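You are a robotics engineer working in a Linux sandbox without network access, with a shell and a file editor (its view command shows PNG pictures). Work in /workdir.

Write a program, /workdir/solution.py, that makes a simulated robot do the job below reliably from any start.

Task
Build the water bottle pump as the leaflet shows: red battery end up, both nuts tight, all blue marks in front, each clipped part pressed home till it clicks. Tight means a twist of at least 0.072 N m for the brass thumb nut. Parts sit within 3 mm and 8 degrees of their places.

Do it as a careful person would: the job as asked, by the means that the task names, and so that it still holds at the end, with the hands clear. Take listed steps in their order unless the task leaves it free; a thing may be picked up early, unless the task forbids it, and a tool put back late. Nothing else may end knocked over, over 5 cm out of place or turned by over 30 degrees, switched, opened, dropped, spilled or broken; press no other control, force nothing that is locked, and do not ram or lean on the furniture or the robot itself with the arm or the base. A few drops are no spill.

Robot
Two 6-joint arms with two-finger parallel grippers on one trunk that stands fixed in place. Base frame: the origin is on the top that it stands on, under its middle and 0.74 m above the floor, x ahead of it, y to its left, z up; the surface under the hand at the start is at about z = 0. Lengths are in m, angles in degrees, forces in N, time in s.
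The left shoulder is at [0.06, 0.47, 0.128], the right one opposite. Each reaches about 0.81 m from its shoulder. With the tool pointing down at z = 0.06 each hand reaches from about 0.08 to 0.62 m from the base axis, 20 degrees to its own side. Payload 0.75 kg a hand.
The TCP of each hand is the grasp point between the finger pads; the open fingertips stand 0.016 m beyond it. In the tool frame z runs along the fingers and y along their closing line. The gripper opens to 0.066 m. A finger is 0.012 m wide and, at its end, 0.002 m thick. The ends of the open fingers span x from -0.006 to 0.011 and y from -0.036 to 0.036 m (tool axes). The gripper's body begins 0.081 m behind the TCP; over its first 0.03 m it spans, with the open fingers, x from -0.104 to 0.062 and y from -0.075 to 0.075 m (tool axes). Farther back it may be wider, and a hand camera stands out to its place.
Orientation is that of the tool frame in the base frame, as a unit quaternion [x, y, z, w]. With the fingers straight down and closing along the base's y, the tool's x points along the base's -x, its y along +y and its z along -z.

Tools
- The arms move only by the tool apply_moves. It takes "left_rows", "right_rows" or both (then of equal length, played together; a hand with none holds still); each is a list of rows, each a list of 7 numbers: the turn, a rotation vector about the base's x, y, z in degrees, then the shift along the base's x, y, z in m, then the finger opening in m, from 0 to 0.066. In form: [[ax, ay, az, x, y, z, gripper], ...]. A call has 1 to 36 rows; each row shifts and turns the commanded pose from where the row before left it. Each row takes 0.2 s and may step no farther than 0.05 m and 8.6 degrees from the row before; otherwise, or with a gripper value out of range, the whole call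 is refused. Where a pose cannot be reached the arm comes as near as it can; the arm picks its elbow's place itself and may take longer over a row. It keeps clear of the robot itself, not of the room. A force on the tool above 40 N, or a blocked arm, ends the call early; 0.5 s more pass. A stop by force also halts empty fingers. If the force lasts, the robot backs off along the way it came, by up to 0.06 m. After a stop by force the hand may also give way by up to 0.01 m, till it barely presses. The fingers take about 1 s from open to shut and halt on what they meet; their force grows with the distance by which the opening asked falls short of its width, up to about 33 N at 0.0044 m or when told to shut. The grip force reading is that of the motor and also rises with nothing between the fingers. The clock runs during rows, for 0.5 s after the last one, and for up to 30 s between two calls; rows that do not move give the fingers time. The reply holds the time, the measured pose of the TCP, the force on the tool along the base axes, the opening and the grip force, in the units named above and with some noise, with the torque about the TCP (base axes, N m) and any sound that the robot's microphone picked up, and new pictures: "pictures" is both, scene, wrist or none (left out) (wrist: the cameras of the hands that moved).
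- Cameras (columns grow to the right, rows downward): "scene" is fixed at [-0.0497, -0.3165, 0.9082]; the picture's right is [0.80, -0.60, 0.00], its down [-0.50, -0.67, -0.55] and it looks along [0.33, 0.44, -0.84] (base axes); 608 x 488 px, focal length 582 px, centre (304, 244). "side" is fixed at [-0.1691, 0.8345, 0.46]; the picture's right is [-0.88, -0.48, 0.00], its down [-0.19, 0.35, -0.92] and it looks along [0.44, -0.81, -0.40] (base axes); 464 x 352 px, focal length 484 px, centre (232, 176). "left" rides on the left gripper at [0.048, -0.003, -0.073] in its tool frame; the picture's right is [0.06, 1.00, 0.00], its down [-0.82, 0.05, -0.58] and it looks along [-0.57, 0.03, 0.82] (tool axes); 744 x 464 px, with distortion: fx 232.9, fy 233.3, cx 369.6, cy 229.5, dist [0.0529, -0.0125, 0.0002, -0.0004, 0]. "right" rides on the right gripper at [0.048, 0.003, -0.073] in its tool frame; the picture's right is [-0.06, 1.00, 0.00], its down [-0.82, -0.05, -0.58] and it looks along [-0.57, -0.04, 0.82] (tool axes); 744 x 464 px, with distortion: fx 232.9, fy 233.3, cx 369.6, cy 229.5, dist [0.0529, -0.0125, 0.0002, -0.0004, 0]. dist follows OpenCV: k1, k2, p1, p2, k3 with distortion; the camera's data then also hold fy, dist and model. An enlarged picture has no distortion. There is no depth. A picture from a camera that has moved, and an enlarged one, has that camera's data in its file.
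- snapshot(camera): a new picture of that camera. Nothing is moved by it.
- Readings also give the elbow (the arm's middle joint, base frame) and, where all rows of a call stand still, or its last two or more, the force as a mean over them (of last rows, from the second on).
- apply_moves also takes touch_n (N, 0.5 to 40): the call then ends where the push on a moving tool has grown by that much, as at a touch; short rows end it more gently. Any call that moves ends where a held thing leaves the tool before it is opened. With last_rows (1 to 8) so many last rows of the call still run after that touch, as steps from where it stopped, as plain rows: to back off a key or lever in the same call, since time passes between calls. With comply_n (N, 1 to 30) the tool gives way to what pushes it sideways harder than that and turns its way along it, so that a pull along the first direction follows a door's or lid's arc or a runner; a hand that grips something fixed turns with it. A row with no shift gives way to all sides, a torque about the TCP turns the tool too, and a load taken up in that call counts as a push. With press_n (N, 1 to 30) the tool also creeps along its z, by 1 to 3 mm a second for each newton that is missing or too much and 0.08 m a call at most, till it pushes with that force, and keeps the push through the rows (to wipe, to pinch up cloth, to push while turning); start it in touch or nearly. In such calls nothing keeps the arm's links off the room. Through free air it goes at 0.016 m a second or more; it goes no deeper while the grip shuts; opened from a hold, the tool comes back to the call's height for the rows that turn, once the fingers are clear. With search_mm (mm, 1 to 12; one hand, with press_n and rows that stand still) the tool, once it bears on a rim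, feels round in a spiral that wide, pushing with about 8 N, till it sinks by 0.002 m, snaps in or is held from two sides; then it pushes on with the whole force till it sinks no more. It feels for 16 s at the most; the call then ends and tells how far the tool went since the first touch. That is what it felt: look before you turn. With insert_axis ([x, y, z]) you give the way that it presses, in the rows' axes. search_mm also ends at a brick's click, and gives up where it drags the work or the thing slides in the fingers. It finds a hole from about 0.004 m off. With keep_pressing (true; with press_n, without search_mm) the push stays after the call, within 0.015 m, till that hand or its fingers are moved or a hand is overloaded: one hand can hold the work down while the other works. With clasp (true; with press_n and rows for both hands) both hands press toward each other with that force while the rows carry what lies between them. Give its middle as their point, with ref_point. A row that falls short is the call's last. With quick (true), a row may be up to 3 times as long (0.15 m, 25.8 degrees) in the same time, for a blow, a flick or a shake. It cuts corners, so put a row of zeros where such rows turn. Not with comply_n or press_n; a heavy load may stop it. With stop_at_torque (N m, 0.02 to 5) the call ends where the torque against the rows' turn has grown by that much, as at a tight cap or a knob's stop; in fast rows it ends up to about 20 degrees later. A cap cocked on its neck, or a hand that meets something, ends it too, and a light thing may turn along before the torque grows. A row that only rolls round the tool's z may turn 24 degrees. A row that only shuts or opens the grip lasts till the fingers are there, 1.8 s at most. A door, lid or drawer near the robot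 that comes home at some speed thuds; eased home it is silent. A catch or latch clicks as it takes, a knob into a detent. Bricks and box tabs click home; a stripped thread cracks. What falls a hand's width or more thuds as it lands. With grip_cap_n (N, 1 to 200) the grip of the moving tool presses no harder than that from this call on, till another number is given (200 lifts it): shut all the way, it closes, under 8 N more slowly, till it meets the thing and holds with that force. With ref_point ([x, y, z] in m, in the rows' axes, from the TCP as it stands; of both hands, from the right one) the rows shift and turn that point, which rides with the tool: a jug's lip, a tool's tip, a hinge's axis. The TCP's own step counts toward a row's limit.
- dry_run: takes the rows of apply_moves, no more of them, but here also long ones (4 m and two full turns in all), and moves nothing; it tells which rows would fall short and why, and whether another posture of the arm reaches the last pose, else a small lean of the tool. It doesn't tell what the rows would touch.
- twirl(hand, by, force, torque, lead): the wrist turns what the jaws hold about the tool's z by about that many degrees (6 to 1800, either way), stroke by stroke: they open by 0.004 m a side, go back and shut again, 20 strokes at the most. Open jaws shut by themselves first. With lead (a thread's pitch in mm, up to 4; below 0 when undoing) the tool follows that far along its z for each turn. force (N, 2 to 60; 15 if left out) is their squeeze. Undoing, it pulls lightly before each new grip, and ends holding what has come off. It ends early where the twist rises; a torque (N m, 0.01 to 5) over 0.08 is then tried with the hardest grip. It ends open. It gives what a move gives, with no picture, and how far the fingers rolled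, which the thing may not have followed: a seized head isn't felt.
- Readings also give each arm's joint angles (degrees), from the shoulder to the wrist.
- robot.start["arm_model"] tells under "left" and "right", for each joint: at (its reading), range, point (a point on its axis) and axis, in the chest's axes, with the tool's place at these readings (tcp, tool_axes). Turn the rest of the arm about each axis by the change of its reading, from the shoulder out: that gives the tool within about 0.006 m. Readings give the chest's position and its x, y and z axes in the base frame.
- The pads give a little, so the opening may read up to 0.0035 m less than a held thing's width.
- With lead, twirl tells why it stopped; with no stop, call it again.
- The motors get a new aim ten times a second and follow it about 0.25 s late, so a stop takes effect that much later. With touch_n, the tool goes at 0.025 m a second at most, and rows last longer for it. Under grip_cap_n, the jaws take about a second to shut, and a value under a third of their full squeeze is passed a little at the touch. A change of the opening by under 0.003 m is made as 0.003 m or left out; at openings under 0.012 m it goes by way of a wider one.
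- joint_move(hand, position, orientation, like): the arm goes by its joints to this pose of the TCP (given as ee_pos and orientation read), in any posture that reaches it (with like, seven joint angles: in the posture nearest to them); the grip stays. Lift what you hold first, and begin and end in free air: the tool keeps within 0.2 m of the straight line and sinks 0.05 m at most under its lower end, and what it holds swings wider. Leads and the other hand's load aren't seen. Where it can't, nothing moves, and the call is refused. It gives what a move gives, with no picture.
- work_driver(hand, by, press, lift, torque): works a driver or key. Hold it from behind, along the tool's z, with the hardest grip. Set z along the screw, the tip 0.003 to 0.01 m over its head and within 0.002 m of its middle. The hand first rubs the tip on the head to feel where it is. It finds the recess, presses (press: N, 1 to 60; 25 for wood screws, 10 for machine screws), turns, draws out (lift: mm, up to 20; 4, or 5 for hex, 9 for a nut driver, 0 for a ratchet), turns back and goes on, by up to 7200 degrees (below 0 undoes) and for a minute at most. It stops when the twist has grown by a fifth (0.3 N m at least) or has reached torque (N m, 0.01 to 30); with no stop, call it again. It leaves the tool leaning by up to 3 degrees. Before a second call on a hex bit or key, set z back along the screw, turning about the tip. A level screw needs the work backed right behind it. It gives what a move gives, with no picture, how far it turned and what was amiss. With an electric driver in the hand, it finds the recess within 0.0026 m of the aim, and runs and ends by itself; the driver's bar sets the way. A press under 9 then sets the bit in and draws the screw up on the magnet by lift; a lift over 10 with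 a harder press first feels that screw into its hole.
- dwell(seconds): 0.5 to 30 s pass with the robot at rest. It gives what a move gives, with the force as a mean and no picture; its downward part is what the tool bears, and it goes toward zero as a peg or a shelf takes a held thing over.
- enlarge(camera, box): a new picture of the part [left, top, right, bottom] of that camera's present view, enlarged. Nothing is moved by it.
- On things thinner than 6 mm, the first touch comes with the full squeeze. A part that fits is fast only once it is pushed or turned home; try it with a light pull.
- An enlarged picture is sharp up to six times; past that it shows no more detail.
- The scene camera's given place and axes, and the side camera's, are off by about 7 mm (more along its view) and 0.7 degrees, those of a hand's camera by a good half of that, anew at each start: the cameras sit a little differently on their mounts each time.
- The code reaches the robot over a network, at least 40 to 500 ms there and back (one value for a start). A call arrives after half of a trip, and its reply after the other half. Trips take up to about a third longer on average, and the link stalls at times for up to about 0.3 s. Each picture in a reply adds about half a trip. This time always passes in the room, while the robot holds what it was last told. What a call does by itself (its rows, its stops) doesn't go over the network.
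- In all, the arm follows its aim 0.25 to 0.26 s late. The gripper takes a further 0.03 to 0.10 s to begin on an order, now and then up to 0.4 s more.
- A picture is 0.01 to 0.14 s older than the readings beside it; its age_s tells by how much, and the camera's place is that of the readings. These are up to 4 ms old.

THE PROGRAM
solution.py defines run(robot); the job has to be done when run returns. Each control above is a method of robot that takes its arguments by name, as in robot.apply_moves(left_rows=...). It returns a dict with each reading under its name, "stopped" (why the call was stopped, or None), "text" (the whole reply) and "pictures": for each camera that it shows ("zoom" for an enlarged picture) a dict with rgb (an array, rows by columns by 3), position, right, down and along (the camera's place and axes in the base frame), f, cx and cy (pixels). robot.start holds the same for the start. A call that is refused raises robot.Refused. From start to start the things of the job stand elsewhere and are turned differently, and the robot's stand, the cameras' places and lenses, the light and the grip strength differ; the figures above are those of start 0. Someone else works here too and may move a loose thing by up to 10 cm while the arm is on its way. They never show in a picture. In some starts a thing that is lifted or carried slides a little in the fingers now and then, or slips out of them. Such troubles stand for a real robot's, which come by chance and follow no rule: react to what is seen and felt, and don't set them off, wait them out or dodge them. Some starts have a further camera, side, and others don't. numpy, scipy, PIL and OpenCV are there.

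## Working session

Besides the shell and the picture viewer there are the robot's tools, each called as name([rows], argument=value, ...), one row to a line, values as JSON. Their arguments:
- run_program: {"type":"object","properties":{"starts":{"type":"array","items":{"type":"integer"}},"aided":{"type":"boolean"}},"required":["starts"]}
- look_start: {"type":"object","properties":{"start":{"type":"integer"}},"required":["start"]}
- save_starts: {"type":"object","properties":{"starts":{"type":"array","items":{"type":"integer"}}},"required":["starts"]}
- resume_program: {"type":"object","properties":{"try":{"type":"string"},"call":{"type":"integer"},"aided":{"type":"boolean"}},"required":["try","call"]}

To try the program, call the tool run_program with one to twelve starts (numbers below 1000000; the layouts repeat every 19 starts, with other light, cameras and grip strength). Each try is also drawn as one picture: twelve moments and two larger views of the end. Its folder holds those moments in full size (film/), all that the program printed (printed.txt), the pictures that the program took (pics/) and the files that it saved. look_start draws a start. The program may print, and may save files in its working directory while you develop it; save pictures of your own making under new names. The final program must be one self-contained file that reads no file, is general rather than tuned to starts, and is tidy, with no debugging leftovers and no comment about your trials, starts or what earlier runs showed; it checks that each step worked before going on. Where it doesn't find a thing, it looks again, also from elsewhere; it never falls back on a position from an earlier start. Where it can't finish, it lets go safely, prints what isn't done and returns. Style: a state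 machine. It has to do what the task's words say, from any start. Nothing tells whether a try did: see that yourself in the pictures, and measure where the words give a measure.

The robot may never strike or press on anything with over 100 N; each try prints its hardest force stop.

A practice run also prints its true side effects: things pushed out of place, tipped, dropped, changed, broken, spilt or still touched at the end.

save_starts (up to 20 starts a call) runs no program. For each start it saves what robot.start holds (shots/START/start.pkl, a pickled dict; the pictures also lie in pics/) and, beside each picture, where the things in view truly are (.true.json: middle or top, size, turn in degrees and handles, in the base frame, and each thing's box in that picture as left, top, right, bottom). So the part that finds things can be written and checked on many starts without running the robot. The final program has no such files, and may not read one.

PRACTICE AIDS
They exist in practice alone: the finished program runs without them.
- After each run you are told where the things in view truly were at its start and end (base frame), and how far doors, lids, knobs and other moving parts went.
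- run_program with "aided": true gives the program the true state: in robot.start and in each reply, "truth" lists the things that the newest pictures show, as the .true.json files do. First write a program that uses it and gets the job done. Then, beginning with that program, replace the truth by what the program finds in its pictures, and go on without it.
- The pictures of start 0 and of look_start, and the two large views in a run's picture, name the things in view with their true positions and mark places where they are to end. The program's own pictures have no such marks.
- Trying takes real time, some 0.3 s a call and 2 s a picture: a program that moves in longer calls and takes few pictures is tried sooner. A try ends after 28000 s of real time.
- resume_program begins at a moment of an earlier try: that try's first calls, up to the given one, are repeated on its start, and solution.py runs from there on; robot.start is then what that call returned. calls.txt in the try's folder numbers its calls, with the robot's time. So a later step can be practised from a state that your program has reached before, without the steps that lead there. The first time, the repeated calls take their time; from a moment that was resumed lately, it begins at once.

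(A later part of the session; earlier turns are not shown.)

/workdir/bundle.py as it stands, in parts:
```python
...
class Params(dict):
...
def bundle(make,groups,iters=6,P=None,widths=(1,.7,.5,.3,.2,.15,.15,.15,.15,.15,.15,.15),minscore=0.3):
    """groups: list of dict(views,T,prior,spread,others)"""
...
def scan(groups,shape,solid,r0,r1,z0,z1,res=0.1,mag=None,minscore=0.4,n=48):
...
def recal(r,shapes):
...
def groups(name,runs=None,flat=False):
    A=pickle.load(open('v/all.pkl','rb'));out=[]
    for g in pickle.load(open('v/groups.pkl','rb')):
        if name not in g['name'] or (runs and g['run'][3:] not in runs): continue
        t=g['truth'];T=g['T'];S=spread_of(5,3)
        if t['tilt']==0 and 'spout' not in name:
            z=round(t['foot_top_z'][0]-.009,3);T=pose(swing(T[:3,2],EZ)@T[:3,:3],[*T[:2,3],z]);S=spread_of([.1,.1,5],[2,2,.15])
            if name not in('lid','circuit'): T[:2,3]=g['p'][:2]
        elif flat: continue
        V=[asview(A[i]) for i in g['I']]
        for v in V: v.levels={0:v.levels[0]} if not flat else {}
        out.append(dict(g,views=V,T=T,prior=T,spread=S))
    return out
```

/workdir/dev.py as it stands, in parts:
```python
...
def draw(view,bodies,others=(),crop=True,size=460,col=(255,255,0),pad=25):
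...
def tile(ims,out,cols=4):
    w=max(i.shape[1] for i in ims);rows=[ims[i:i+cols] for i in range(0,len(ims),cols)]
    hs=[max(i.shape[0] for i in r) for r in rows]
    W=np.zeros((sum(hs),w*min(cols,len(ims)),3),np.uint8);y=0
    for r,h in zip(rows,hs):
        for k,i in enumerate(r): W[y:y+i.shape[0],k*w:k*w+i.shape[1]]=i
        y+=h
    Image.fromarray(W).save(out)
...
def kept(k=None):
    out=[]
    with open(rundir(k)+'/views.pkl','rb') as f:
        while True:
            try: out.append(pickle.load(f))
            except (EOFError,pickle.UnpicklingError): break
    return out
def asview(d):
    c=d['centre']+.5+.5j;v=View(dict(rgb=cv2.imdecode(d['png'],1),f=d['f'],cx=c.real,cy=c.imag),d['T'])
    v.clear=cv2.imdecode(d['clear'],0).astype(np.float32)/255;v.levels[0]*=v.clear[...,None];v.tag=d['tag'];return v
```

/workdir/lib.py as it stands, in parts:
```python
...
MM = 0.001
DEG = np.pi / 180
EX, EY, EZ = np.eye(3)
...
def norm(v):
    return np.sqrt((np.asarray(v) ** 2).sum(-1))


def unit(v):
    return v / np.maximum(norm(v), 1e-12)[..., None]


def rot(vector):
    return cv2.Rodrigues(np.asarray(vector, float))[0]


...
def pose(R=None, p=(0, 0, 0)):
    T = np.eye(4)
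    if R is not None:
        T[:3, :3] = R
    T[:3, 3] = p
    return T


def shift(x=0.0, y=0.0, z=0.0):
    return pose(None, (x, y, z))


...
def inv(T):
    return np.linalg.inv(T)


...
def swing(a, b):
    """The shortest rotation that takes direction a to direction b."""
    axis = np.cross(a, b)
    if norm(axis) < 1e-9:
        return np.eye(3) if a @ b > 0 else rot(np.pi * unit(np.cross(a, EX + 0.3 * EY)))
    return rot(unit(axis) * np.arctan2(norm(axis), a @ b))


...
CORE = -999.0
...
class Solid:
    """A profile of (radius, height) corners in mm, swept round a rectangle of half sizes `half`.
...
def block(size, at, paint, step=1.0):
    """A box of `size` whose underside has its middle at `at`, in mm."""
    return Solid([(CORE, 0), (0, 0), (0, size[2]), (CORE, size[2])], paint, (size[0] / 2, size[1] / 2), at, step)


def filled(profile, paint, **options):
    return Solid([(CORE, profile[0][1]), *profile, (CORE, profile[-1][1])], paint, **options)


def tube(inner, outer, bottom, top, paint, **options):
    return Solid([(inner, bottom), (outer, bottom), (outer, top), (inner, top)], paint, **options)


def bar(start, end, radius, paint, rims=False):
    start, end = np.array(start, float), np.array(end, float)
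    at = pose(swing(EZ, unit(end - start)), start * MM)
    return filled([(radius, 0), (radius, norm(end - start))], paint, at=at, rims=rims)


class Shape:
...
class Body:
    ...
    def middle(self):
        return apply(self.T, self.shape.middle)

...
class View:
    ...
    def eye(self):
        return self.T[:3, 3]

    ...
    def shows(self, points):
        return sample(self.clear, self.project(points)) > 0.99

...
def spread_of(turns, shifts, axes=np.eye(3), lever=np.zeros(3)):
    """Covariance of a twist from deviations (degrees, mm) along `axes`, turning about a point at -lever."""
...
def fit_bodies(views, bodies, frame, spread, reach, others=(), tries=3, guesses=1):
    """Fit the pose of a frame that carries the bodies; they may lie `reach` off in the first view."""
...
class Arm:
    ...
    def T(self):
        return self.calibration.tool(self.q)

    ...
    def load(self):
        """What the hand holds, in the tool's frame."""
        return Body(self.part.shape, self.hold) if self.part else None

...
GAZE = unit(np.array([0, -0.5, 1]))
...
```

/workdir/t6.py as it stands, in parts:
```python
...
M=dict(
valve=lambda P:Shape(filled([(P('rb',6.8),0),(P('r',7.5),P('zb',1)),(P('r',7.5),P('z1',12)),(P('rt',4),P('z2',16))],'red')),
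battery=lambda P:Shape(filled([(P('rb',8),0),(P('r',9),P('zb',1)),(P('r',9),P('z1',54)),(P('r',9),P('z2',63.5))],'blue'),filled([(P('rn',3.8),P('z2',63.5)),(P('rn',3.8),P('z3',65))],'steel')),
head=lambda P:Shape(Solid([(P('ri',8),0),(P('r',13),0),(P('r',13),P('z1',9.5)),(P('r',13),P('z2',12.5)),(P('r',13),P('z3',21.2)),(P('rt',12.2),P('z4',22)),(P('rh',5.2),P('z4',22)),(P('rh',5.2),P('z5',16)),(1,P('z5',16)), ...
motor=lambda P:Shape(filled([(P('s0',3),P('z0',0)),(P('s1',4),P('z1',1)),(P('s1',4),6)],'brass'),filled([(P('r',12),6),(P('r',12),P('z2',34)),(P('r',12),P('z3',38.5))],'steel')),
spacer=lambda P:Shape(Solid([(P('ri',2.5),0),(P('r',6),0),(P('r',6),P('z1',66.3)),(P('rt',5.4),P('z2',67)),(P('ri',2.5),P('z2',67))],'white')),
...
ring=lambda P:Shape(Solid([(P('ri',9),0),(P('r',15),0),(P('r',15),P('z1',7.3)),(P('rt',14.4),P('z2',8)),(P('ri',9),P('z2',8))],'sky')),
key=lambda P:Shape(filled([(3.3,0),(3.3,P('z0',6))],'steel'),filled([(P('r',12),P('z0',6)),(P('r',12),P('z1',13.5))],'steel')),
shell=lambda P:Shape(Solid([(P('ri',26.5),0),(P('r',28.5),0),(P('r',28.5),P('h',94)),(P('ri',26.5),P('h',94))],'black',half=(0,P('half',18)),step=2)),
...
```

View /workdir/v/a.png

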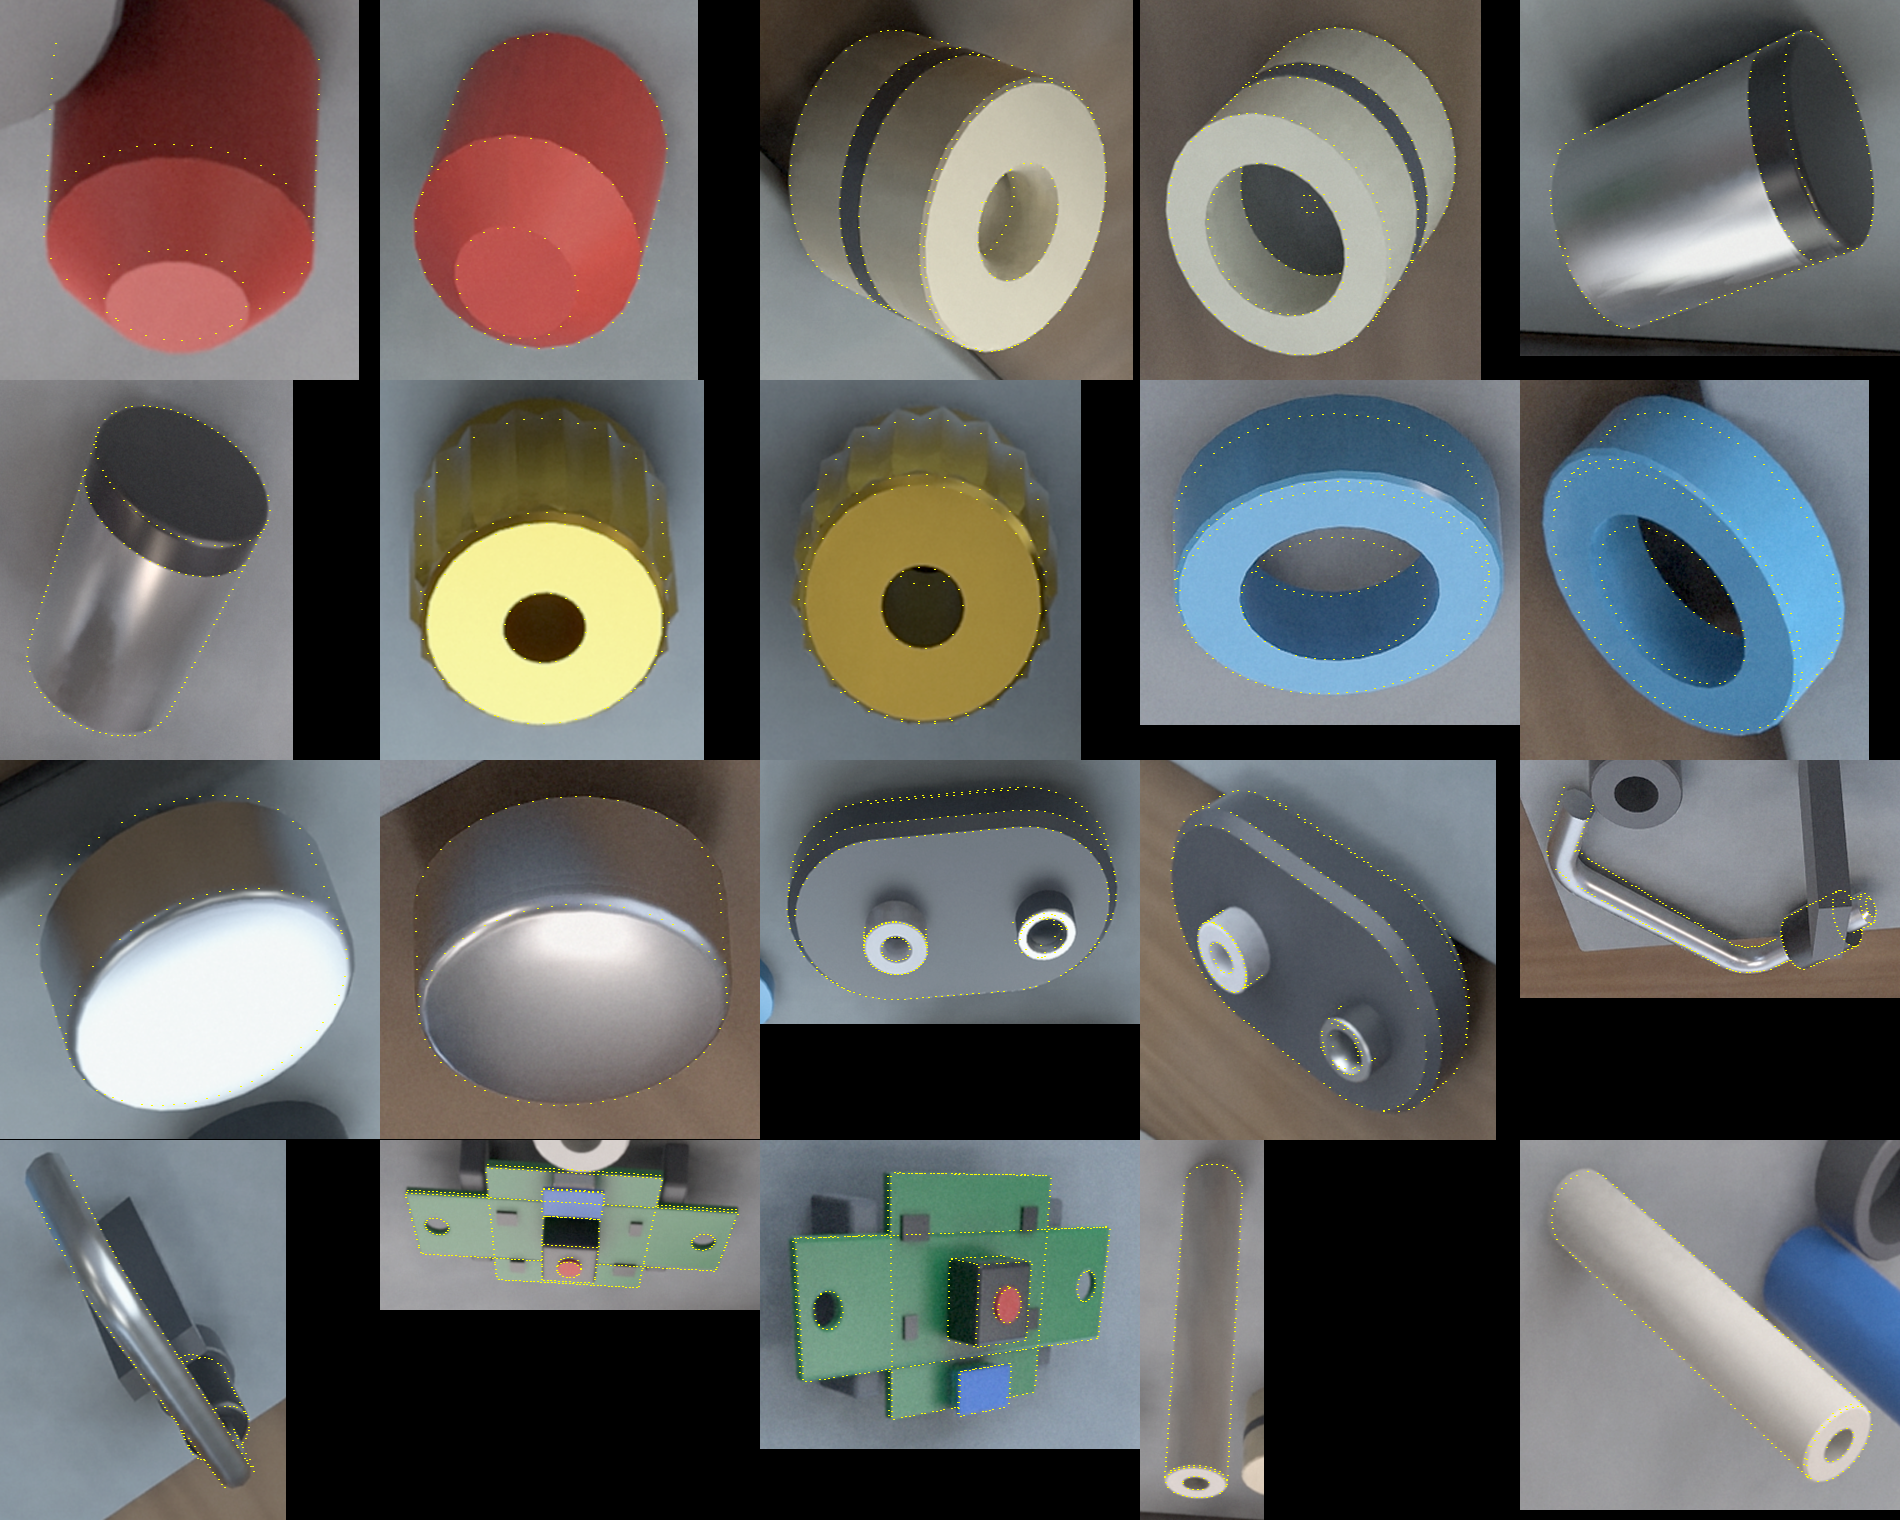

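```bash
cd /workdir && cat > t8.py <<'EOF'
from t6 import *
INIT=dict(valve=dict(z1=11,z2=14.6,rb=7,zb=.5),battery=dict(z1=53.3,z2=62.8,z3=64.3),head=dict(ri=8.27,z1=8.7,z2=11.8,z3=21,z4=21.7,rt=12.4,rh=5.6,z6=8.8,z5=14),spacer=dict(z1=66.1,z2=66.6),nut=dict(ri=2.4,z1=8.5,z2=9.5,rt=6.9),lid=dict(z0=5,z1=14.5,z2=17.2,rt=26.06,wi=4,wo=8.8,wz=25,wt=8.4,wh=25.4,wy=-16.2,si=4.3,so=7.3,sh=25.2,st=5.9,sz=23.5,sy=24.5),key=dict(z0=4.5,z1=12.8,r=11.7),motor=dict(z2=34.8,z3=39.2,s1=3.7,z0=.6,z1=1.5),shell=dict(ri=25.9))
if __name__=='__main__':
  for n in sys.argv[1:]:
    G0=groups(n,flat=n in('valve','battery','spacer','nut','circuit'))[:7];G=[];P=Params(INIT.get(n,{}));sh=M[n](P);Mi=shift(*sh.middle)
    for g in G0:
        fl=g['truth']['tilt']==0 and n!='spout'
        if n=='lid' and fl: g['T']=pose(rot(EZ*(g['truth']['yaw']+90)*DEG),[*g['p'][:2],g['T'][2,3]])
        if fl: g['T']=shift(z=-.0008)@g['T']
        for i,v in zip(g['I'],g['views']):
            S=spread_of([.15,.15,2] if fl else 2,1);v.levels={0:v.field/(norm(v.field)+2*v.noise)[...,None].astype(np.float32)}
            f=fit_bodies([v],[Body(sh,g['T'])],g['T']@Mi,S,.003,guesses=6);v.levels={}
            G.append(dict(g,views=[v],T=f.T@inv(Mi),prior=g['T'],spread=S,i=i))
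    o=io.StringIO()
    with contextlib.redirect_stdout(o): P=bundle(M[n],G,8,P=P,minscore=.3,widths=(.6,.4,.3,.2,.15,.1,.1,.1))
    print(n,'\n'.join(o.getvalue().split('\n')[-3:-1]),'dz',np.median([g['T'][2,3]-g['prior'][2,3] for g in G])/MM,flush=True)
    sh=M[n](P);G.sort(key=lambda g:-g['score']+unit(g['views'][0].eye-g['T'][:3,3])[2])
    pickle.dump([draw(g['views'][0],[Body(sh,g['T'])],size=380) for g in G[:4]],open(f'v/{n}.pkl','wb'))
    pickle.dump([dict(g,views=None) for g in G],open(f'v/{n}_fits.pkl','wb'))
EOF
export OMP_NUM_THREADS=1 OPENBLAS_NUM_THREADS=1; (python3 t8.py valve battery head motor spacer nut ring > v/o1 &  python3 t8.py key shell lid spout circuit > v/o2; wait); cat v/o1 v/o2
```

```text
valve 7 score [0.75 0.81 0.85] step 0.004
z1=11.10 z2=14.71 rb=7.21 zb=0.37 r=7.53 rt=4.01 dz -0.027479817164287476
battery 7 score [0.66 0.75 0.82] step 0.004
z1=53.44 z2=62.80 z3=64.35 rb=8.00 r=8.91 zb=0.37 rn=3.93 dz 0.05753864031839438
head 7 score [0.69 0.81 0.84] step 0.01
ri=8.21 z1=8.93 z2=12.08 z3=21.65 z4=22.11 rt=12.62 rh=5.63 z6=8.99 z5=14.04 r=13.01 dz 0.01403351017787612
motor 7 score [0.53 0.64 0.72] step 0.009
z2=34.95 z3=39.38 s1=3.74 z0=0.67 z1=1.63 s0=2.72 r=11.99 dz 0.1487935488580554
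spacer 7 score [0.63 0.71 0.8 ] step 0.006
z1=66.46 z2=66.91 ri=2.58 r=6.00 rt=5.67 dz -0.13795096418884412
nut 7 score [0.67 0.76 0.81] step 0.005
ri=2.40 z1=9.49 z2=9.97 rt=6.88 r=7.26 dz -0.19231850163446446
ring 7 score [0.66 0.84 0.86] step 0.002
ri=9.66 r=15.92 z1=7.49 rt=15.57 z2=7.99 dz -0.2766576494582252
key 7 score [0.17 0.52 0.61] step 0.06
z0=4.31 z1=12.75 r=11.39 dz 0.08499278913972616
shell 7 score [0.62 0.76 0.81] step 0.0
ri=25.87 r=28.39 h=94.23 half=17.90 dz -0.07121422757538909
lid 7 score [0.58 0.63 0.68] step 0.056
z0=5.50 z1=14.99 z2=17.62 rt=26.05 wi=4.40 wo=8.85 wz=25.77 wt=8.85 wh=25.91 wy=-16.04 si=4.27 so=7.04 sh=25.59 st=6.44 sz=24.45 sy=24.44 r=28.50 half=17.93 dz -0.18144112672921692
spout 7 score [0.3  0.45 0.66] step 0.081
a=35.03 b0=2.34 b1=39.84 c0=7.08 c1=42.45 d0=55.40 d1=48.43 e0=60.79 e1=47.68 f0=64.06 f1=44.42 g0=70.33 g1=29.44 s0=2.64 z0=0.12 s1=3.80 z1=1.21 r=7.29 z2=23.61 t=3.44 dz 0.19614982976444548
circuit 7 score [0.59 0.69 0.73] step 0.009
a=21.84 b=79.85 t=1.66 c=40.10 d=40.23 s=13.81 sh=8.66 bx=8.30 by=14.12 bc=-16.07 bz=6.25 rr=3.06 rz=11.79 hr=2.98 hy=34.03 dz -0.15696874475286826
```

```bash
cd /workdir && cat > src/c_parts.py <<'EOF'


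# ---------------------------------------------------------------------------
# The kit's parts, in mm, each upright as it sits in the pump with its front toward -x
# ---------------------------------------------------------------------------

OVAL = (0, 18)
BASE = Shape(
    filled([(28.55, 23.45), (28.55, 33.95), (25.4, 33.95), (25.4, 37.25), (23.3, 39.95)], "pale", half=OVAL, step=2),
    Solid([(8.05, 39.95), (12.4, 39.95), (12.4, 45.8), (9.35, 45.95), (8.05, 43.65)], "pale", at=(0, 11, 0)),
    Solid([(9.4, 39.95), (12.1, 39.95), (12.1, 53.85), (10.7, 53.95), (9.4, 51.65)], "dark", at=(0, -15.5, 0)),
    *(filled([(1.98, 39.95), (1.98, 116.5)], "steel", at=(0, y, 0), rims=False) for y in (-34, 34)))
VALVE = Shape(filled([(7.52, 0.15), (7.52, 11.2), (4, 14.8)], "red"))
BATTERY = Shape(filled([(8.91, 0.4), (8.91, 53.5), (8.91, 62.9)], "blue blue red red red"),
                filled([(3.93, 62.9), (3.93, 64.5)], "steel"))
HEAD = Shape(Solid([(CORE, 9), (8.2, 9), (8.2, 0), (13, 0), (13, 8.95), (13, 12.05), (13, 21.6), (12.6, 22.1),
                    (5.6, 22.1), (4.4, 19.5), (4.4, 15), (CORE, 15)], "dark" + " cream" * 3 + " dark" + " cream" * 7))
MOTOR = Shape(filled([(2.7, 0), (3.75, 1), (3.75, 5.4)], "brass"),
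              filled([(12, 5.4), (12, 34.35), (12, 38.8)], "steel steel dark dark dark"))
SPACER = Shape(tube(2.58, 5.97, 0, 66.9, "white"))
NUT = Shape(Solid([(2.4, 0), (7.2, 0), (7.3, 9.5), (6.9, 10), (2.4, 10)], "brass"))
RING = Shape(Solid([(9.7, 0), (16, 0), (16, 7.5), (15.6, 8), (9.7, 8)], "sky"))
KEY = Shape(filled([(3.3, 0), (3.3, 5.4)], "steel"), filled([(11.8, 5.4), (11.8, 13.9)], "steel"))
SHELL = Shape(tube(26, 28.5, 0, 94.4, "dark", half=OVAL, step=2))
LID = Shape(
    filled([(25.4, 0), (25.4, 5.9), (28.5, 5.9), (28.5, 15.4), (26.05, 18)], "dark", half=OVAL, step=2),
    Solid([(3.5, 18), (8.85, 18), (8.85, 26.3), (4.4, 26.3), (3.5, 24)], "white", at=(0, -16, 0)),
    Solid([(4.25, 18), (7.1, 18), (7.1, 26), (5.6, 26), (4.25, 23.7)], "steel", at=(0, 24.5, 0)))
SPOUT_LINE = [(0, 0, 23.6), (0, 0, 35), (0, 2.3, 39.8), (0, 7.1, 42.45), (0, 55.4, 48.45), (0, 60.8, 47.7),
              (0, 64.1, 44.4), (0, 70.3, 29.4)]
SPOUT = Shape(filled([(2.65, 0.1), (3.8, 1.2), (3.8, 7)], "steel"), filled([(7.3, 7), (7.3, 23.6)], "dark"),
              *(bar(a, b, 3.45, "steel") for a, b in zip(SPOUT_LINE, SPOUT_LINE[1:])))
CIRCUIT = Shape(
    block((21.9, 79.9, 1.6), (0, 0, 0), "green"), *(block((9.1, 40.1, 1.6), (x, 0, 0), "green") for x in (-15.5, 15.5)),
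    block((13.8, 13.8, 8.6), (0, 0, 1.6), "dark"), block((8.2, 14.1, 0.3), (-16, 0, 6.2), "blue"),
    filled([(3.05, 10.2), (3.05, 11.7)], "red"), *(tube(3, 3.01, 0, 1.6, "green", at=(0, y, 0)) for y in (-34, 34)))
BOARD_TOP = 9 * MM
BOARD = Shape(block((268.6, 618.6, 8.3), (-20, 0, -8.3), "board", step=6))
HOLDERS = [Shape(solid) for solid in (
    tube(9.55, 12.9, 0, 12, "dark", at=(-35, 100, 0)), tube(4.55, 13.1, 0, 7.7, "dark", at=(-105, 225, 0)),
    tube(3.7, 10.6, 0, 8.9, "dark", at=(-105, -245, 0)), tube(4.25, 9.35, 0, 9.6, "dark", at=(50, -283, 0)),
    block((15.8, 6, 44.4), (50, -246, 0), "dark", step=2), tube(34.5, 35.9, 0, 12, "dark", step=2),
    *(block((31.6, 7.1, 11.8), (50, y, 0), "dark", step=2) for y in (141.8, 188.2)),
    *(block((9, 33.5, 28.6), (x, 0, 0), "dark", step=2) for x in (-33.3, 33.3)))]
EOF
cat src/*.py > lib.py; cat > t2.py <<'EOF'
from bundle import *
import io,contextlib
A=[]
for r in ['13:0','13:13','13:2','13:11','13:15','13:6']: A+=recal(r,[BASE,HOLDERS[0]])
pickle.dump(A,open('v/all.pkl','wb'))
V=[asview(d) for d in A if d['tag'][0]=='survey']+[asview(d) for d in [d for d in A if d['tag'][0]=='calibrate'][::2]]
for v in V: v.levels={};v.rgb=None
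M=[lambda P:Shape(block((P('bx',269),P('by',618),9),(P('bcx',-20),P('bcy',0),P('z',0)-9),'board',step=4)),
 lambda P:Shape(tube(P('b0',4.5),P('b1',13),P('z',0),P('b2',7.7),'dark',at=(P('bbx',-105),P('bby',225),0))),
 lambda P:Shape(tube(P('c0',3.7),P('c1',10.6),P('z',0),P('c2',8.9),'dark',at=(P('cx',-105),P('cy',-245),0))),
 lambda P:Shape(tube(P('d0',4.2),P('d1',9.3),P('z',0),P('d2',9.6),'dark',at=(P('dx',50),P('dy',-283),0))),
 lambda P:Shape(block((P('p0',16),P('p1',6),P('p2',44)),(P('px',50),P('py',-246),0),'dark',step=2)),
 lambda P:Shape(tube(P('n',34.5),P('n0',36),0,P('n1',12),'dark',step=2),*(block((P('k0',9),P('k1',33.5),P('k2',28.6)),(s*P('kx',33.3),0,0),'dark',step=2) for s in(-1,1)))]
for m in M:
    o=io.StringIO();sh=m(Params())
    G=[dict(views=[v],T=np.eye(4),prior=np.eye(4),spread=spread_of(.02,.4),others=[Body(BASE,np.eye(4))]) for v in V if v.shows(sh.hull).any()][::1+(sh.radius>.05)]
    with contextlib.redirect_stdout(o): bundle(m,G,6,minscore=.2)
    print('\n'.join(o.getvalue().split('\n')[-3:-1]))
EOF
time python3 t2.py
```

```text
5 score [0.49 0.75 0.87] step 0.001
bx=269.66 by=619.68 bcx=-19.98 bcy=-0.01 z=-0.36
5 score [0.5  0.73 0.84] step 0.003
b0=4.56 b1=13.08 z=0.52 b2=6.97 bbx=-105.19 bby=224.96
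5 score [0.64 0.77 0.81] step 0.004
c0=3.72 c1=10.53 z=0.53 c2=7.97 cx=-104.99 cy=-244.92
5 score [0.22 0.47 0.75] step 0.02
d0=4.30 d1=9.42 z=0.05 d2=8.72 dx=49.93 dy=-283.10
5 score [0.41 0.67 0.76] step 0.002
p0=15.83 p1=6.04 p2=43.61 px=49.94 py=-246.15
5 score [0.44 0.62 0.7 ] step 0.022
n=35.86 n0=35.94 n1=13.01 k0=8.86 k1=33.48 k2=28.46 kx=33.38
real	0m20.601s
user	0m19.067s
sys	0m1.598s
```

```bash
cd /workdir && python3 - <<'EOF'
s=open('src/c_parts.py').read()
s=s[:s.index("BOARD = Shape(")]+'''BOARD = Shape(block((269.7, 619.7, 8.7), (-20, 0, -9), "board", step=6))
HOLDERS = [Shape(solid) for solid in (
    tube(9.55, 13, 0.4, 11, "dark", at=(-35, 100, 0)), tube(4.55, 13.05, 0.4, 7, "dark", at=(-105, 225, 0)),
    tube(3.7, 10.5, 0.4, 8, "dark", at=(-105, -245, 0)), tube(4.3, 9.4, 0.2, 8.8, "dark", at=(50, -283, 0)),
    block((15.8, 6, 43.6), (50, -246, 0), "dark", step=2), tube(35, 35.95, 0, 13, "dark", step=2),
    *(block((31.6, 7.1, 11.8), (50, y, 0), "dark", step=2) for y in (141.8, 188.2)),
    *(block((8.9, 33.5, 28.5), (x, 0, 0), "dark", step=2) for x in (-33.4, 33.4)))]
'''
open('src/c_parts.py','w').write(s)
EOF
cat src/*.py > lib.py; cat > t3.py <<'EOF'
from bundle import *
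A=[]
for r in ['13:0','13:13','13:2','13:11','13:15','13:6']: A+=recal(r,[BASE,BOARD,*HOLDERS])
pickle.dump(A,open('v/all.pkl','wb'))
SH=dict(valve=VALVE,battery=BATTERY,head=HEAD,spacer=SPACER,nut=NUT,ring=RING,lid=LID,circuit=CIRCUIT)
rows=[]
for n,sh in SH.items():
    G={};Mi=shift(*sh.middle)
    for g in pickle.load(open(f'v/{n}_fits.pkl','rb')):
        if g['truth']['tilt']: continue
        d=A[g['i']];v=asview(d);T=shift(z=.001)@g['T'];T=pose(swing(T[:3,2],EZ)@T[:3,:3],T[:3,3])
        f=fit_bodies([v],[Body(sh,T)],T@Mi,spread_of([.1,.1,2],4),.003)
        if f.score>.55: G.setdefault((g['run'],tuple(g['p'])),[]).append((f.T[:3,3],d,g['truth']['foot_top_z'][0]-.009+sh.middle[2]))
    for (r,p),L in G.items():
        if len(L)<3: continue
        m=np.mean([l[0] for l in L],0)
        for x,d,z in L: rows.append((r,d['tag'][-2],n,m,x,z,d['tag'][-1],d['T']))
pickle.dump(rows,open('v/rows.pkl','wb'))
for r in sorted({x[0] for x in rows}):
    for h in('left','right'):
        X=[x for x in rows if x[:2]==(r,h)]
        e=np.array([(x[4]-x[3])@x[7][:3,:3]@swing(EZ,GAZE) for x in X])/MM;dz=np.array([x[4][2]-x[5] for x in X])/MM
        print(r,h,len(X),'mean',e.mean(0),'sd',e.std(0),'dz',dz.mean().round(2),dz.std().round(2))
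for n in SH:
    X=[x for x in rows if x[2]==n];print(n,(np.mean([x[4][2]-x[5] for x in X])/MM).round(2),np.mean([(x[4]-x[3])@x[7][:3,:3]@swing(EZ,GAZE) for x in X],0)/MM)
EOF
time python3 t3.py
```

```text
13:0 left 19 mean [-0.1  -0.04 -0.07] sd [0.18 0.24 0.32] dz 0.25 0.33
13:0 right 15 mean [ 0.13 -0.    0.01] sd [0.24 0.23 0.31] dz 0.01 0.35
13:11 left 19 mean [-0.03 -0.09 -0.12] sd [0.23 0.36 0.37] dz -0.04 0.35
13:11 right 13 mean [ 0.1  -0.19 -0.21] sd [0.16 0.22 0.23] dz 0.1 0.31
13:13 left 24 mean [0.02 0.12 0.1 ] sd [0.24 0.29 0.5 ] dz -0.19 0.43
13:13 right 16 mean [ 0.08 -0.19 -0.17] sd [0.21 0.25 0.26] dz 0.3 0.38
13:15 left 16 mean [-0.12  0.03 -0.02] sd [0.15 0.18 0.2 ] dz 0.3 0.24
13:15 right 4 mean [-0.01 -0.27 -0.15] sd [0.2  0.19 0.34] dz 0.6 0.43
13:2 left 15 mean [-0.07 -0.12 -0.05] sd [0.23 0.21 0.38] dz 0.19 0.31
13:2 right 8 mean [ 0.12 -0.23 -0.24] sd [0.3  0.45 0.19] dz -0.04 0.16
13:6 left 12 mean [-0.06  0.02  0.05] sd [0.15 0.23 0.43] dz 0.39 0.42
13:6 right 0 mean nan sd nan dz nan nan
valve 0.08 [0.   0.16 0.17]
battery 0.16 [-0.07  0.05  0.06]
head 0.04 [-0.1  -0.23 -0.16]
spacer -0.02 [-0.02 -0.07 -0.14]
nut 0.34 [ 0.06 -0.26 -0.19]
ring 0.08 [ 0.17 -0.08 -0.11]
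lid -0.14 [ 0.1  -0.03 -0.07]
circuit 0.25 [-0.11 -0.08 -0.08]/workdir/t3.py:23: RuntimeWarning: Mean of empty slice.
  print(r,h,len(X),'mean',e.mean(0),'sd',e.std(0),'dz',dz.mean().round(2),dz.std().round(2))
numpy/_core/_methods.py:144: RuntimeWarning: invalid value encountered in scalar divide
  ret = ret.dtype.type(ret / rcount)
numpy/_core/_methods.py:222: RuntimeWarning: Degrees of freedom <= 0 for slice
  ret = _var(a, axis=axis, dtype=dtype, out=out, ddof=ddof,
numpy/_core/_methods.py:180: RuntimeWarning: invalid value encountered in divide
  arrmean = um.true_divide(arrmean, div, out=arrmean,
numpy/_core/_methods.py:214: RuntimeWarning: invalid value encountered in scalar divide
  ret = ret.dtype.type(ret / rcount)

real	0m13.938s
user	0m13.510s
sys	0m0.620s
```

```bash
cd /workdir
cat > t5.py <<'EOF'
from bundle import *
ims=[]
G=groups('key',flat=True)
for g in G:
    best=None
    for dz in(-.001,0,.001):
        f=fit_bodies(g['views'],[Body(KEY,shift(z=dz)@g['T'])],shift(z=dz)@g['T'],spread_of(.1,[2,2,.1]),.003)
        if not best or f.score>best.score: best=f
    g['T']=pose(best.T[:3,:3],[*best.T[:2,3],g['T'][2,3]]);g['score']=best.score;print(best.score)
ims.append(scan(G,KEY,KEY.solids[1],8,15,2,18,minscore=0))
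G=groups('lid',flat=True)
for g in G:
    T=pose(rot(EZ*(g['truth']['yaw']+90)*DEG),[*g['p'][:2],g['T'][2,3]]);f=fit_bodies(g['views'],[Body(LID,T)],T,spread_of([.1,.1,2],[2,2,.3]),.003);g['T'],g['score']=f.T,f.score;print(f.score,(f.T-T)[2,3])
for k in(1,2): ims.append(scan(G,LID,LID.solids[k],2,11,16,29,minscore=0,mag=4.5))
ims.append(scan(G,LID,LID.solids[0],22,31,-2,20,minscore=0,mag=3))
tile([i[:660] if i.shape[0]<700 else cv2.resize(i,None,fx=.7,fy=.7) for i in ims],'v/a.png',4)
EOF
python3 t5.py
```

```text
Traceback (most recent call last):
  File "/workdir/t5.py", line 7, in <module>
    f=fit_bodies(g['views'],[Body(KEY,shift(z=dz)@g['T'])],shift(z=dz)@g['T'],spread_of(.1,[2,2,.1]),.003)
  File "/workdir/lib.py", line 612, in fit_bodies
    for score, move in best_shifts(view, apply(T, points), tangents @ T[:3, :3].T, reach)]
                       ~~~~~~~~~~~^^^^^^^^^^^^^^^^^^^^^^^^^^^^^^^^^^^^^^^^^^^^^^^^^^^^^^^
  File "/workdir/lib.py", line 582, in best_shifts
    scores = response(view.blurred(0.6 * pitch), pixels + grid[..., None], normals).mean(-1).astype(np.float32)
                      ~~~~~~~~~~~~^^^^^^^^^^^^^
  File "/workdir/lib.py", line 461, in blurred
    self.levels[sigma] = cv2.GaussianBlur(self.levels[0], (0, 0), sigma) * np.float32(np.hypot(1, sigma / 2))
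                                          ~~~~~~~~~~~^^^
KeyError: 0
```

View /workdir/v/a.png

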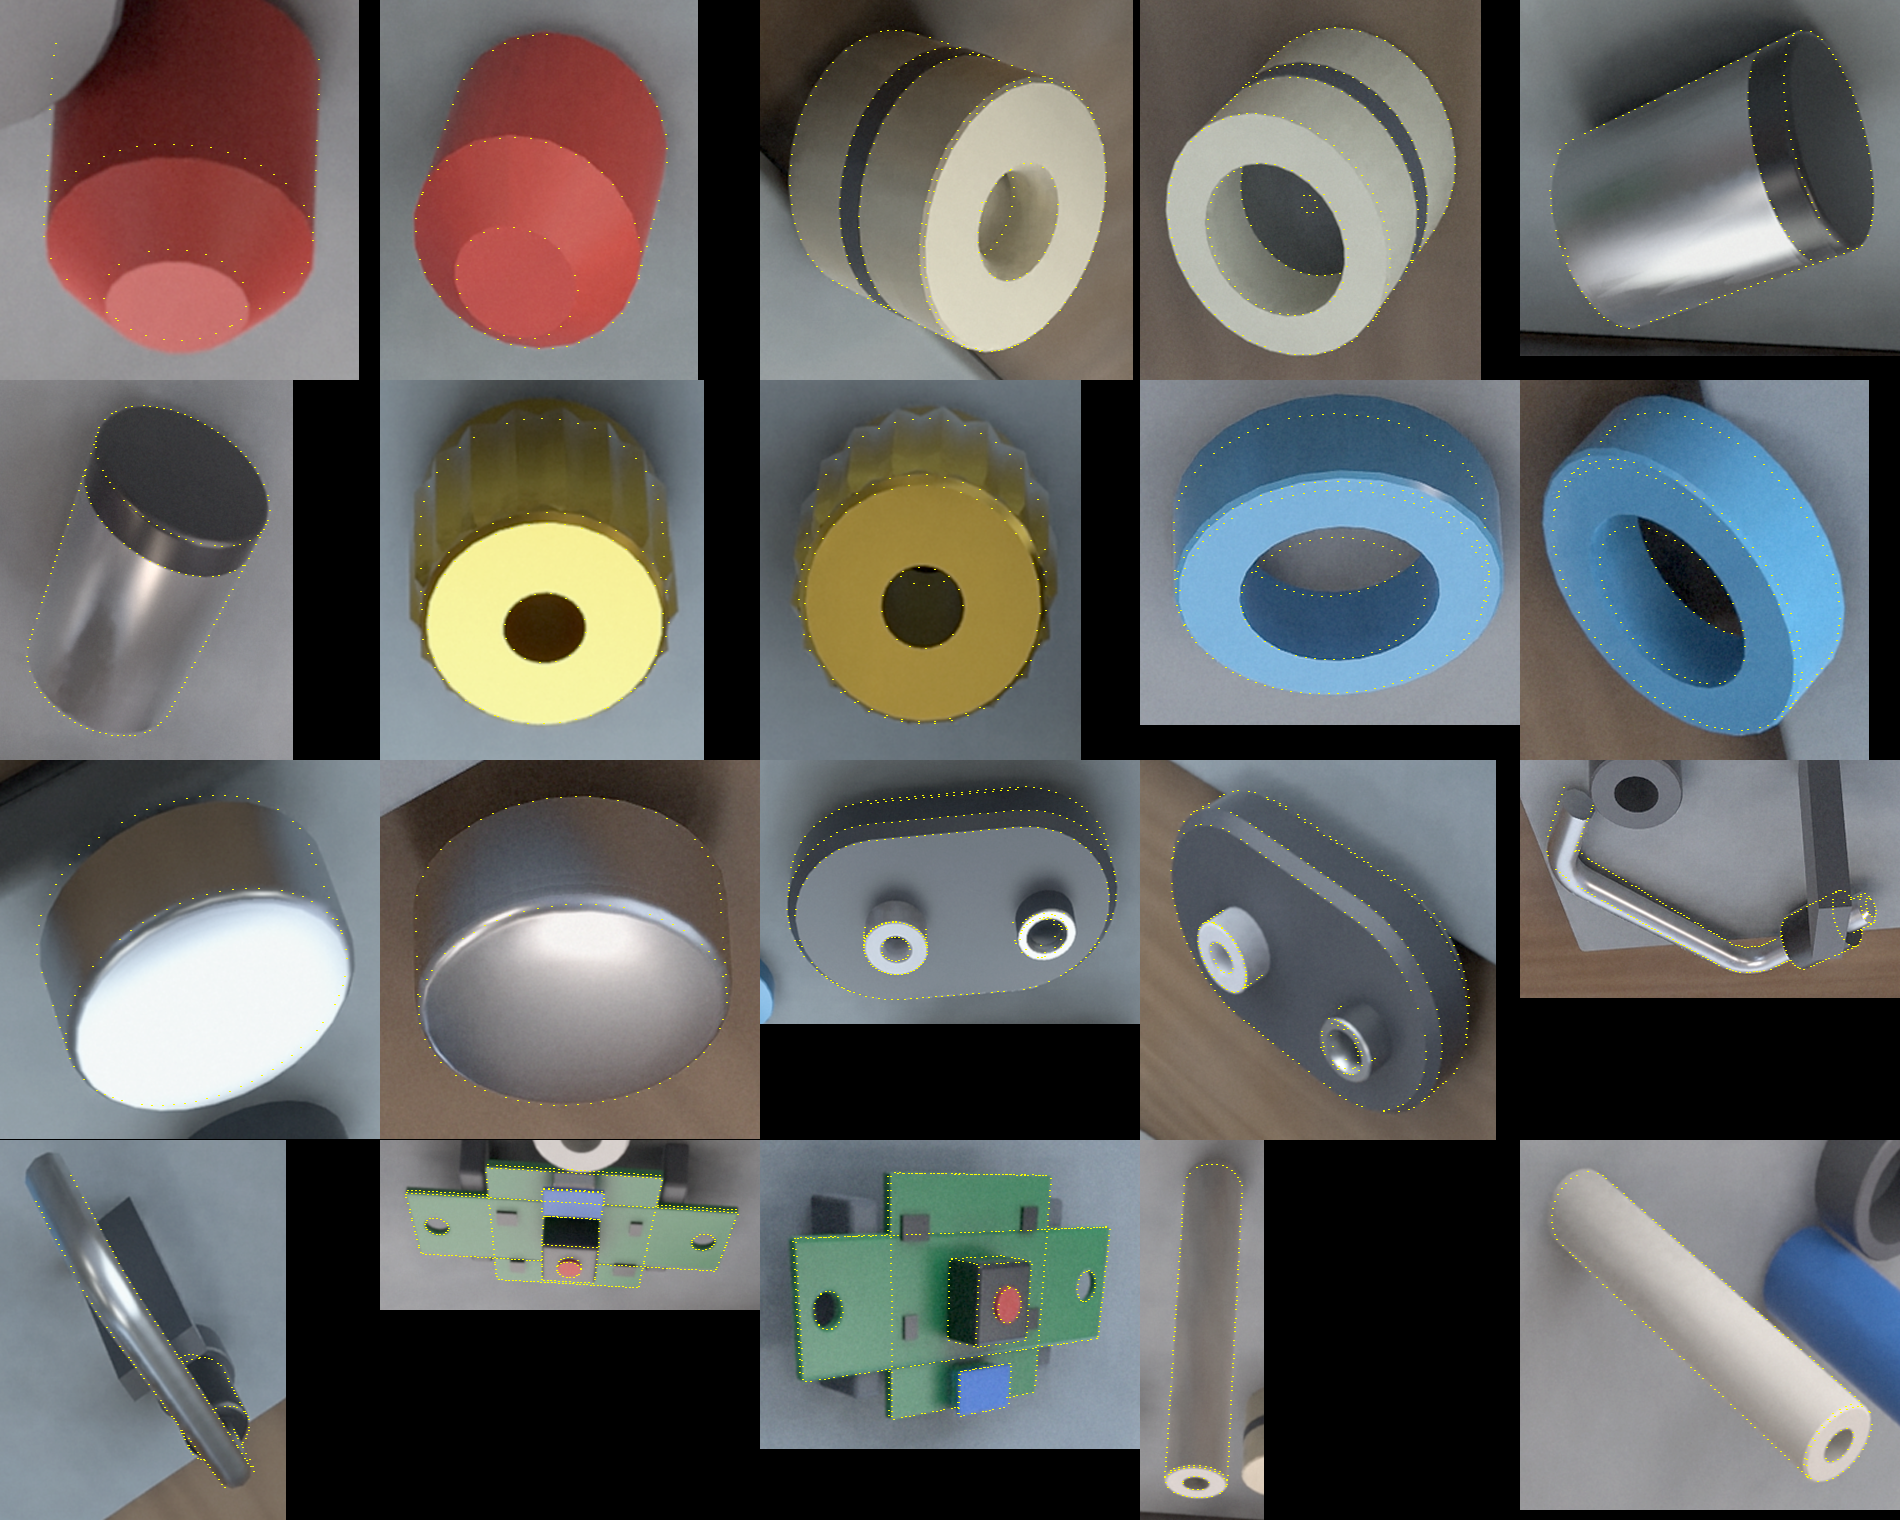

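```bash
cd /workdir && sed -i 's/for v in V: v.levels={0:v.levels\[0\]} if not flat else {}/pass/' bundle.py && rm v/a.png && python3 t5.py
```

```text
0.3607522754632236
0.3911159169875295
0.3886912045243365
0.21792939093424055
0.3558874055346501
peaks [(11.2, 13.9, 1.0), (11.2, 12.8, 0.66), (11.8, 5.7, 0.59), (11.8, 9.4, 0.59), (10.4, 14.6, 0.56), (11.7, 7.7, 0.55), (9.3, 15.4, 0.46)]
0.46795535640834407 -5.439253681634253e-05
0.5504651400243947 -0.0004448314841837206
0.5841105581424227 -5.1942769109731704e-05
0.453389128147221 -0.0003197208635936946
0.46493557272917735 -0.0005274835809350509
peaks [(8.9, 26.2, 1.0), (3.3, 25.2, 0.7), (4.5, 26.6, 0.68), (9.1, 18.4, 0.54), (3.2, 19.5, 0.5), (9.2, 21.1, 0.5), (9.1, 23.0, 0.5), (9.1, 22.6, 0.5)]
peaks [(4.3, 26.0, 1.0), (6.9, 26.1, 0.93), (9.2, 26.7, 0.85), (5.8, 24.4, 0.77), (4.6, 23.2, 0.71), (7.5, 28.0, 0.62), (9.4, 25.6, 0.57), (6.9, 22.2, 0.55)]
peaks [(28.5, 15.4, 1.0), (26.0, 17.9, 0.88)]
```

View /workdir/v/a.png

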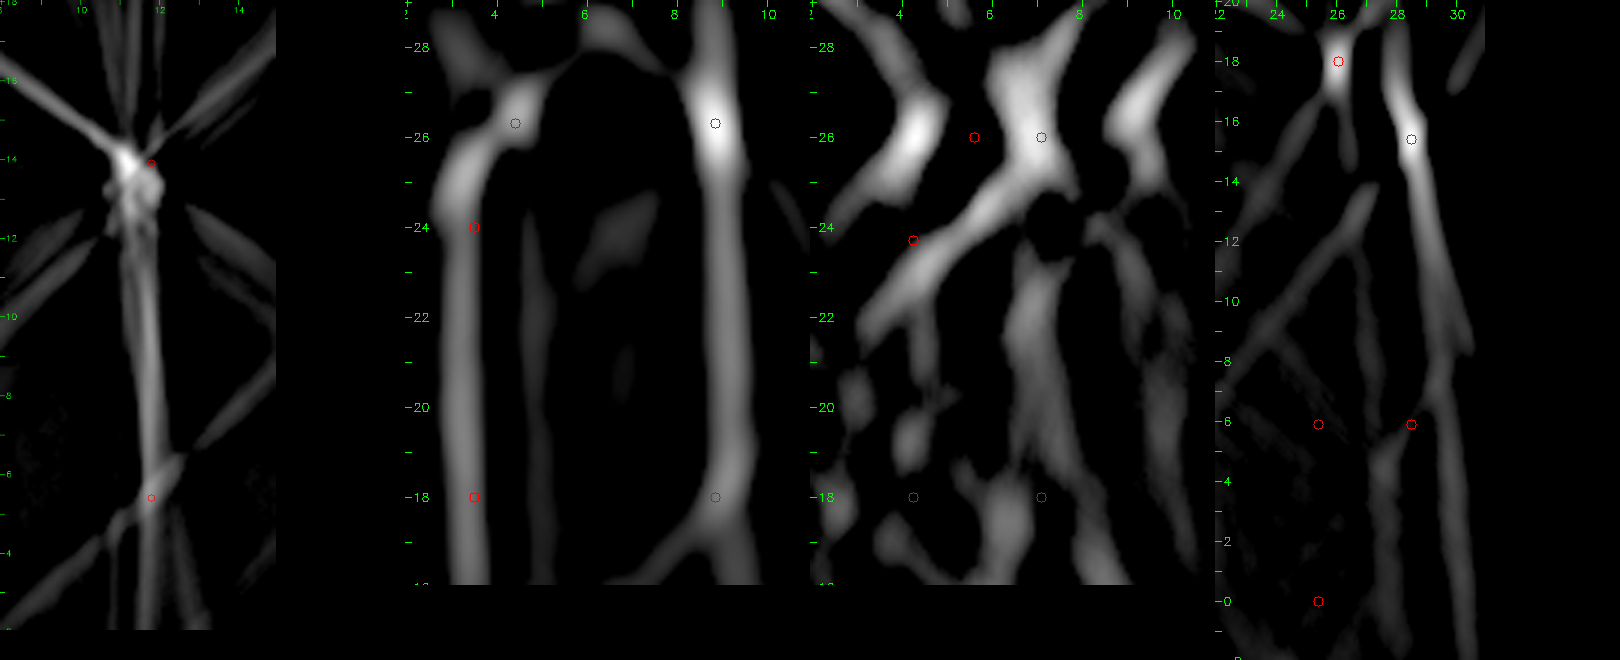

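```bash
cd /workdir && python3 - <<'EOF'
s=open('t6.py').read()
s=s.replace("filled([(P('r',12),P('z0',6)),(P('r',12),P('z1',13.5))],'steel'))","filled([(P('r',12),P('z0',6)),(P('r',12),P('zm',12.9)),(P('rt',11.2),P('z1',13.5))],'steel'))")
open('t6.py','w').write(s)
s=open('t8.py').read()
s=s.replace("        if fl: g['T']=shift(z=-.0008)@g['T']\n","").replace("if __name__=='__main__':","""INIT['key']=dict(z0=5.7,z1=14,r=12)
INIT['lid']=dict(z0=5.9,z1=15.4,z2=18,rt=26.05,wi=3.3,wo=8.95,wz=26,wt=8.7,wh=26.4,wy=-16,si=4.3,so=8,sh=26,st=5.5,sz=23.7,sy=float(os.environ.get('SY',25.8)))
if __name__=='__main__':""").replace("else 2,1);","else 2,[1,1,.4]);")
open('t8.py','w').write(s)
EOF
export OMP_NUM_THREADS=1 OPENBLAS_NUM_THREADS=1; (SY=23.3 python3 t8.py lid key > v/o1 &  python3 t8.py spout lid  > v/o2; wait); cat v/o1 v/o2
```

```text
lid 7 score [0.58 0.66 0.77] step 0.088
z0=5.96 z1=15.50 z2=18.13 rt=26.06 wi=3.33 wo=8.86 wz=26.38 wt=8.86 wh=26.34 wy=-16.02 si=4.54 so=7.85 sh=25.97 st=5.66 sz=23.65 sy=23.34 r=28.51 half=17.94 dz -0.15801603038841222
key 7 score [0.16 0.54 0.66] step 0.026
z0=5.55 z1=13.94 r=11.65 zm=13.17 rt=11.10 dz -0.009708331669692507
spout 7 score [0.29 0.45 0.67] step 0.066
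a=35.42 b0=2.70 b1=40.16 c0=7.05 c1=42.69 d0=56.50 d1=48.42 e0=60.83 e1=47.50 f0=64.62 f1=44.07 g0=70.41 g1=29.47 s0=2.77 z0=0.08 s1=3.83 z1=1.21 r=7.32 z2=23.85 t=3.47 dz 0.05856005951308254
lid 7 score [0.6  0.71 0.8 ] step 0.037
z0=5.95 z1=15.50 z2=18.13 rt=26.07 wi=3.32 wo=8.86 wz=26.38 wt=8.86 wh=26.33 wy=-16.02 si=4.56 so=8.04 sh=26.11 st=5.62 sz=23.89 sy=26.08 r=28.52 half=17.94 dz -0.18399861630111825
```

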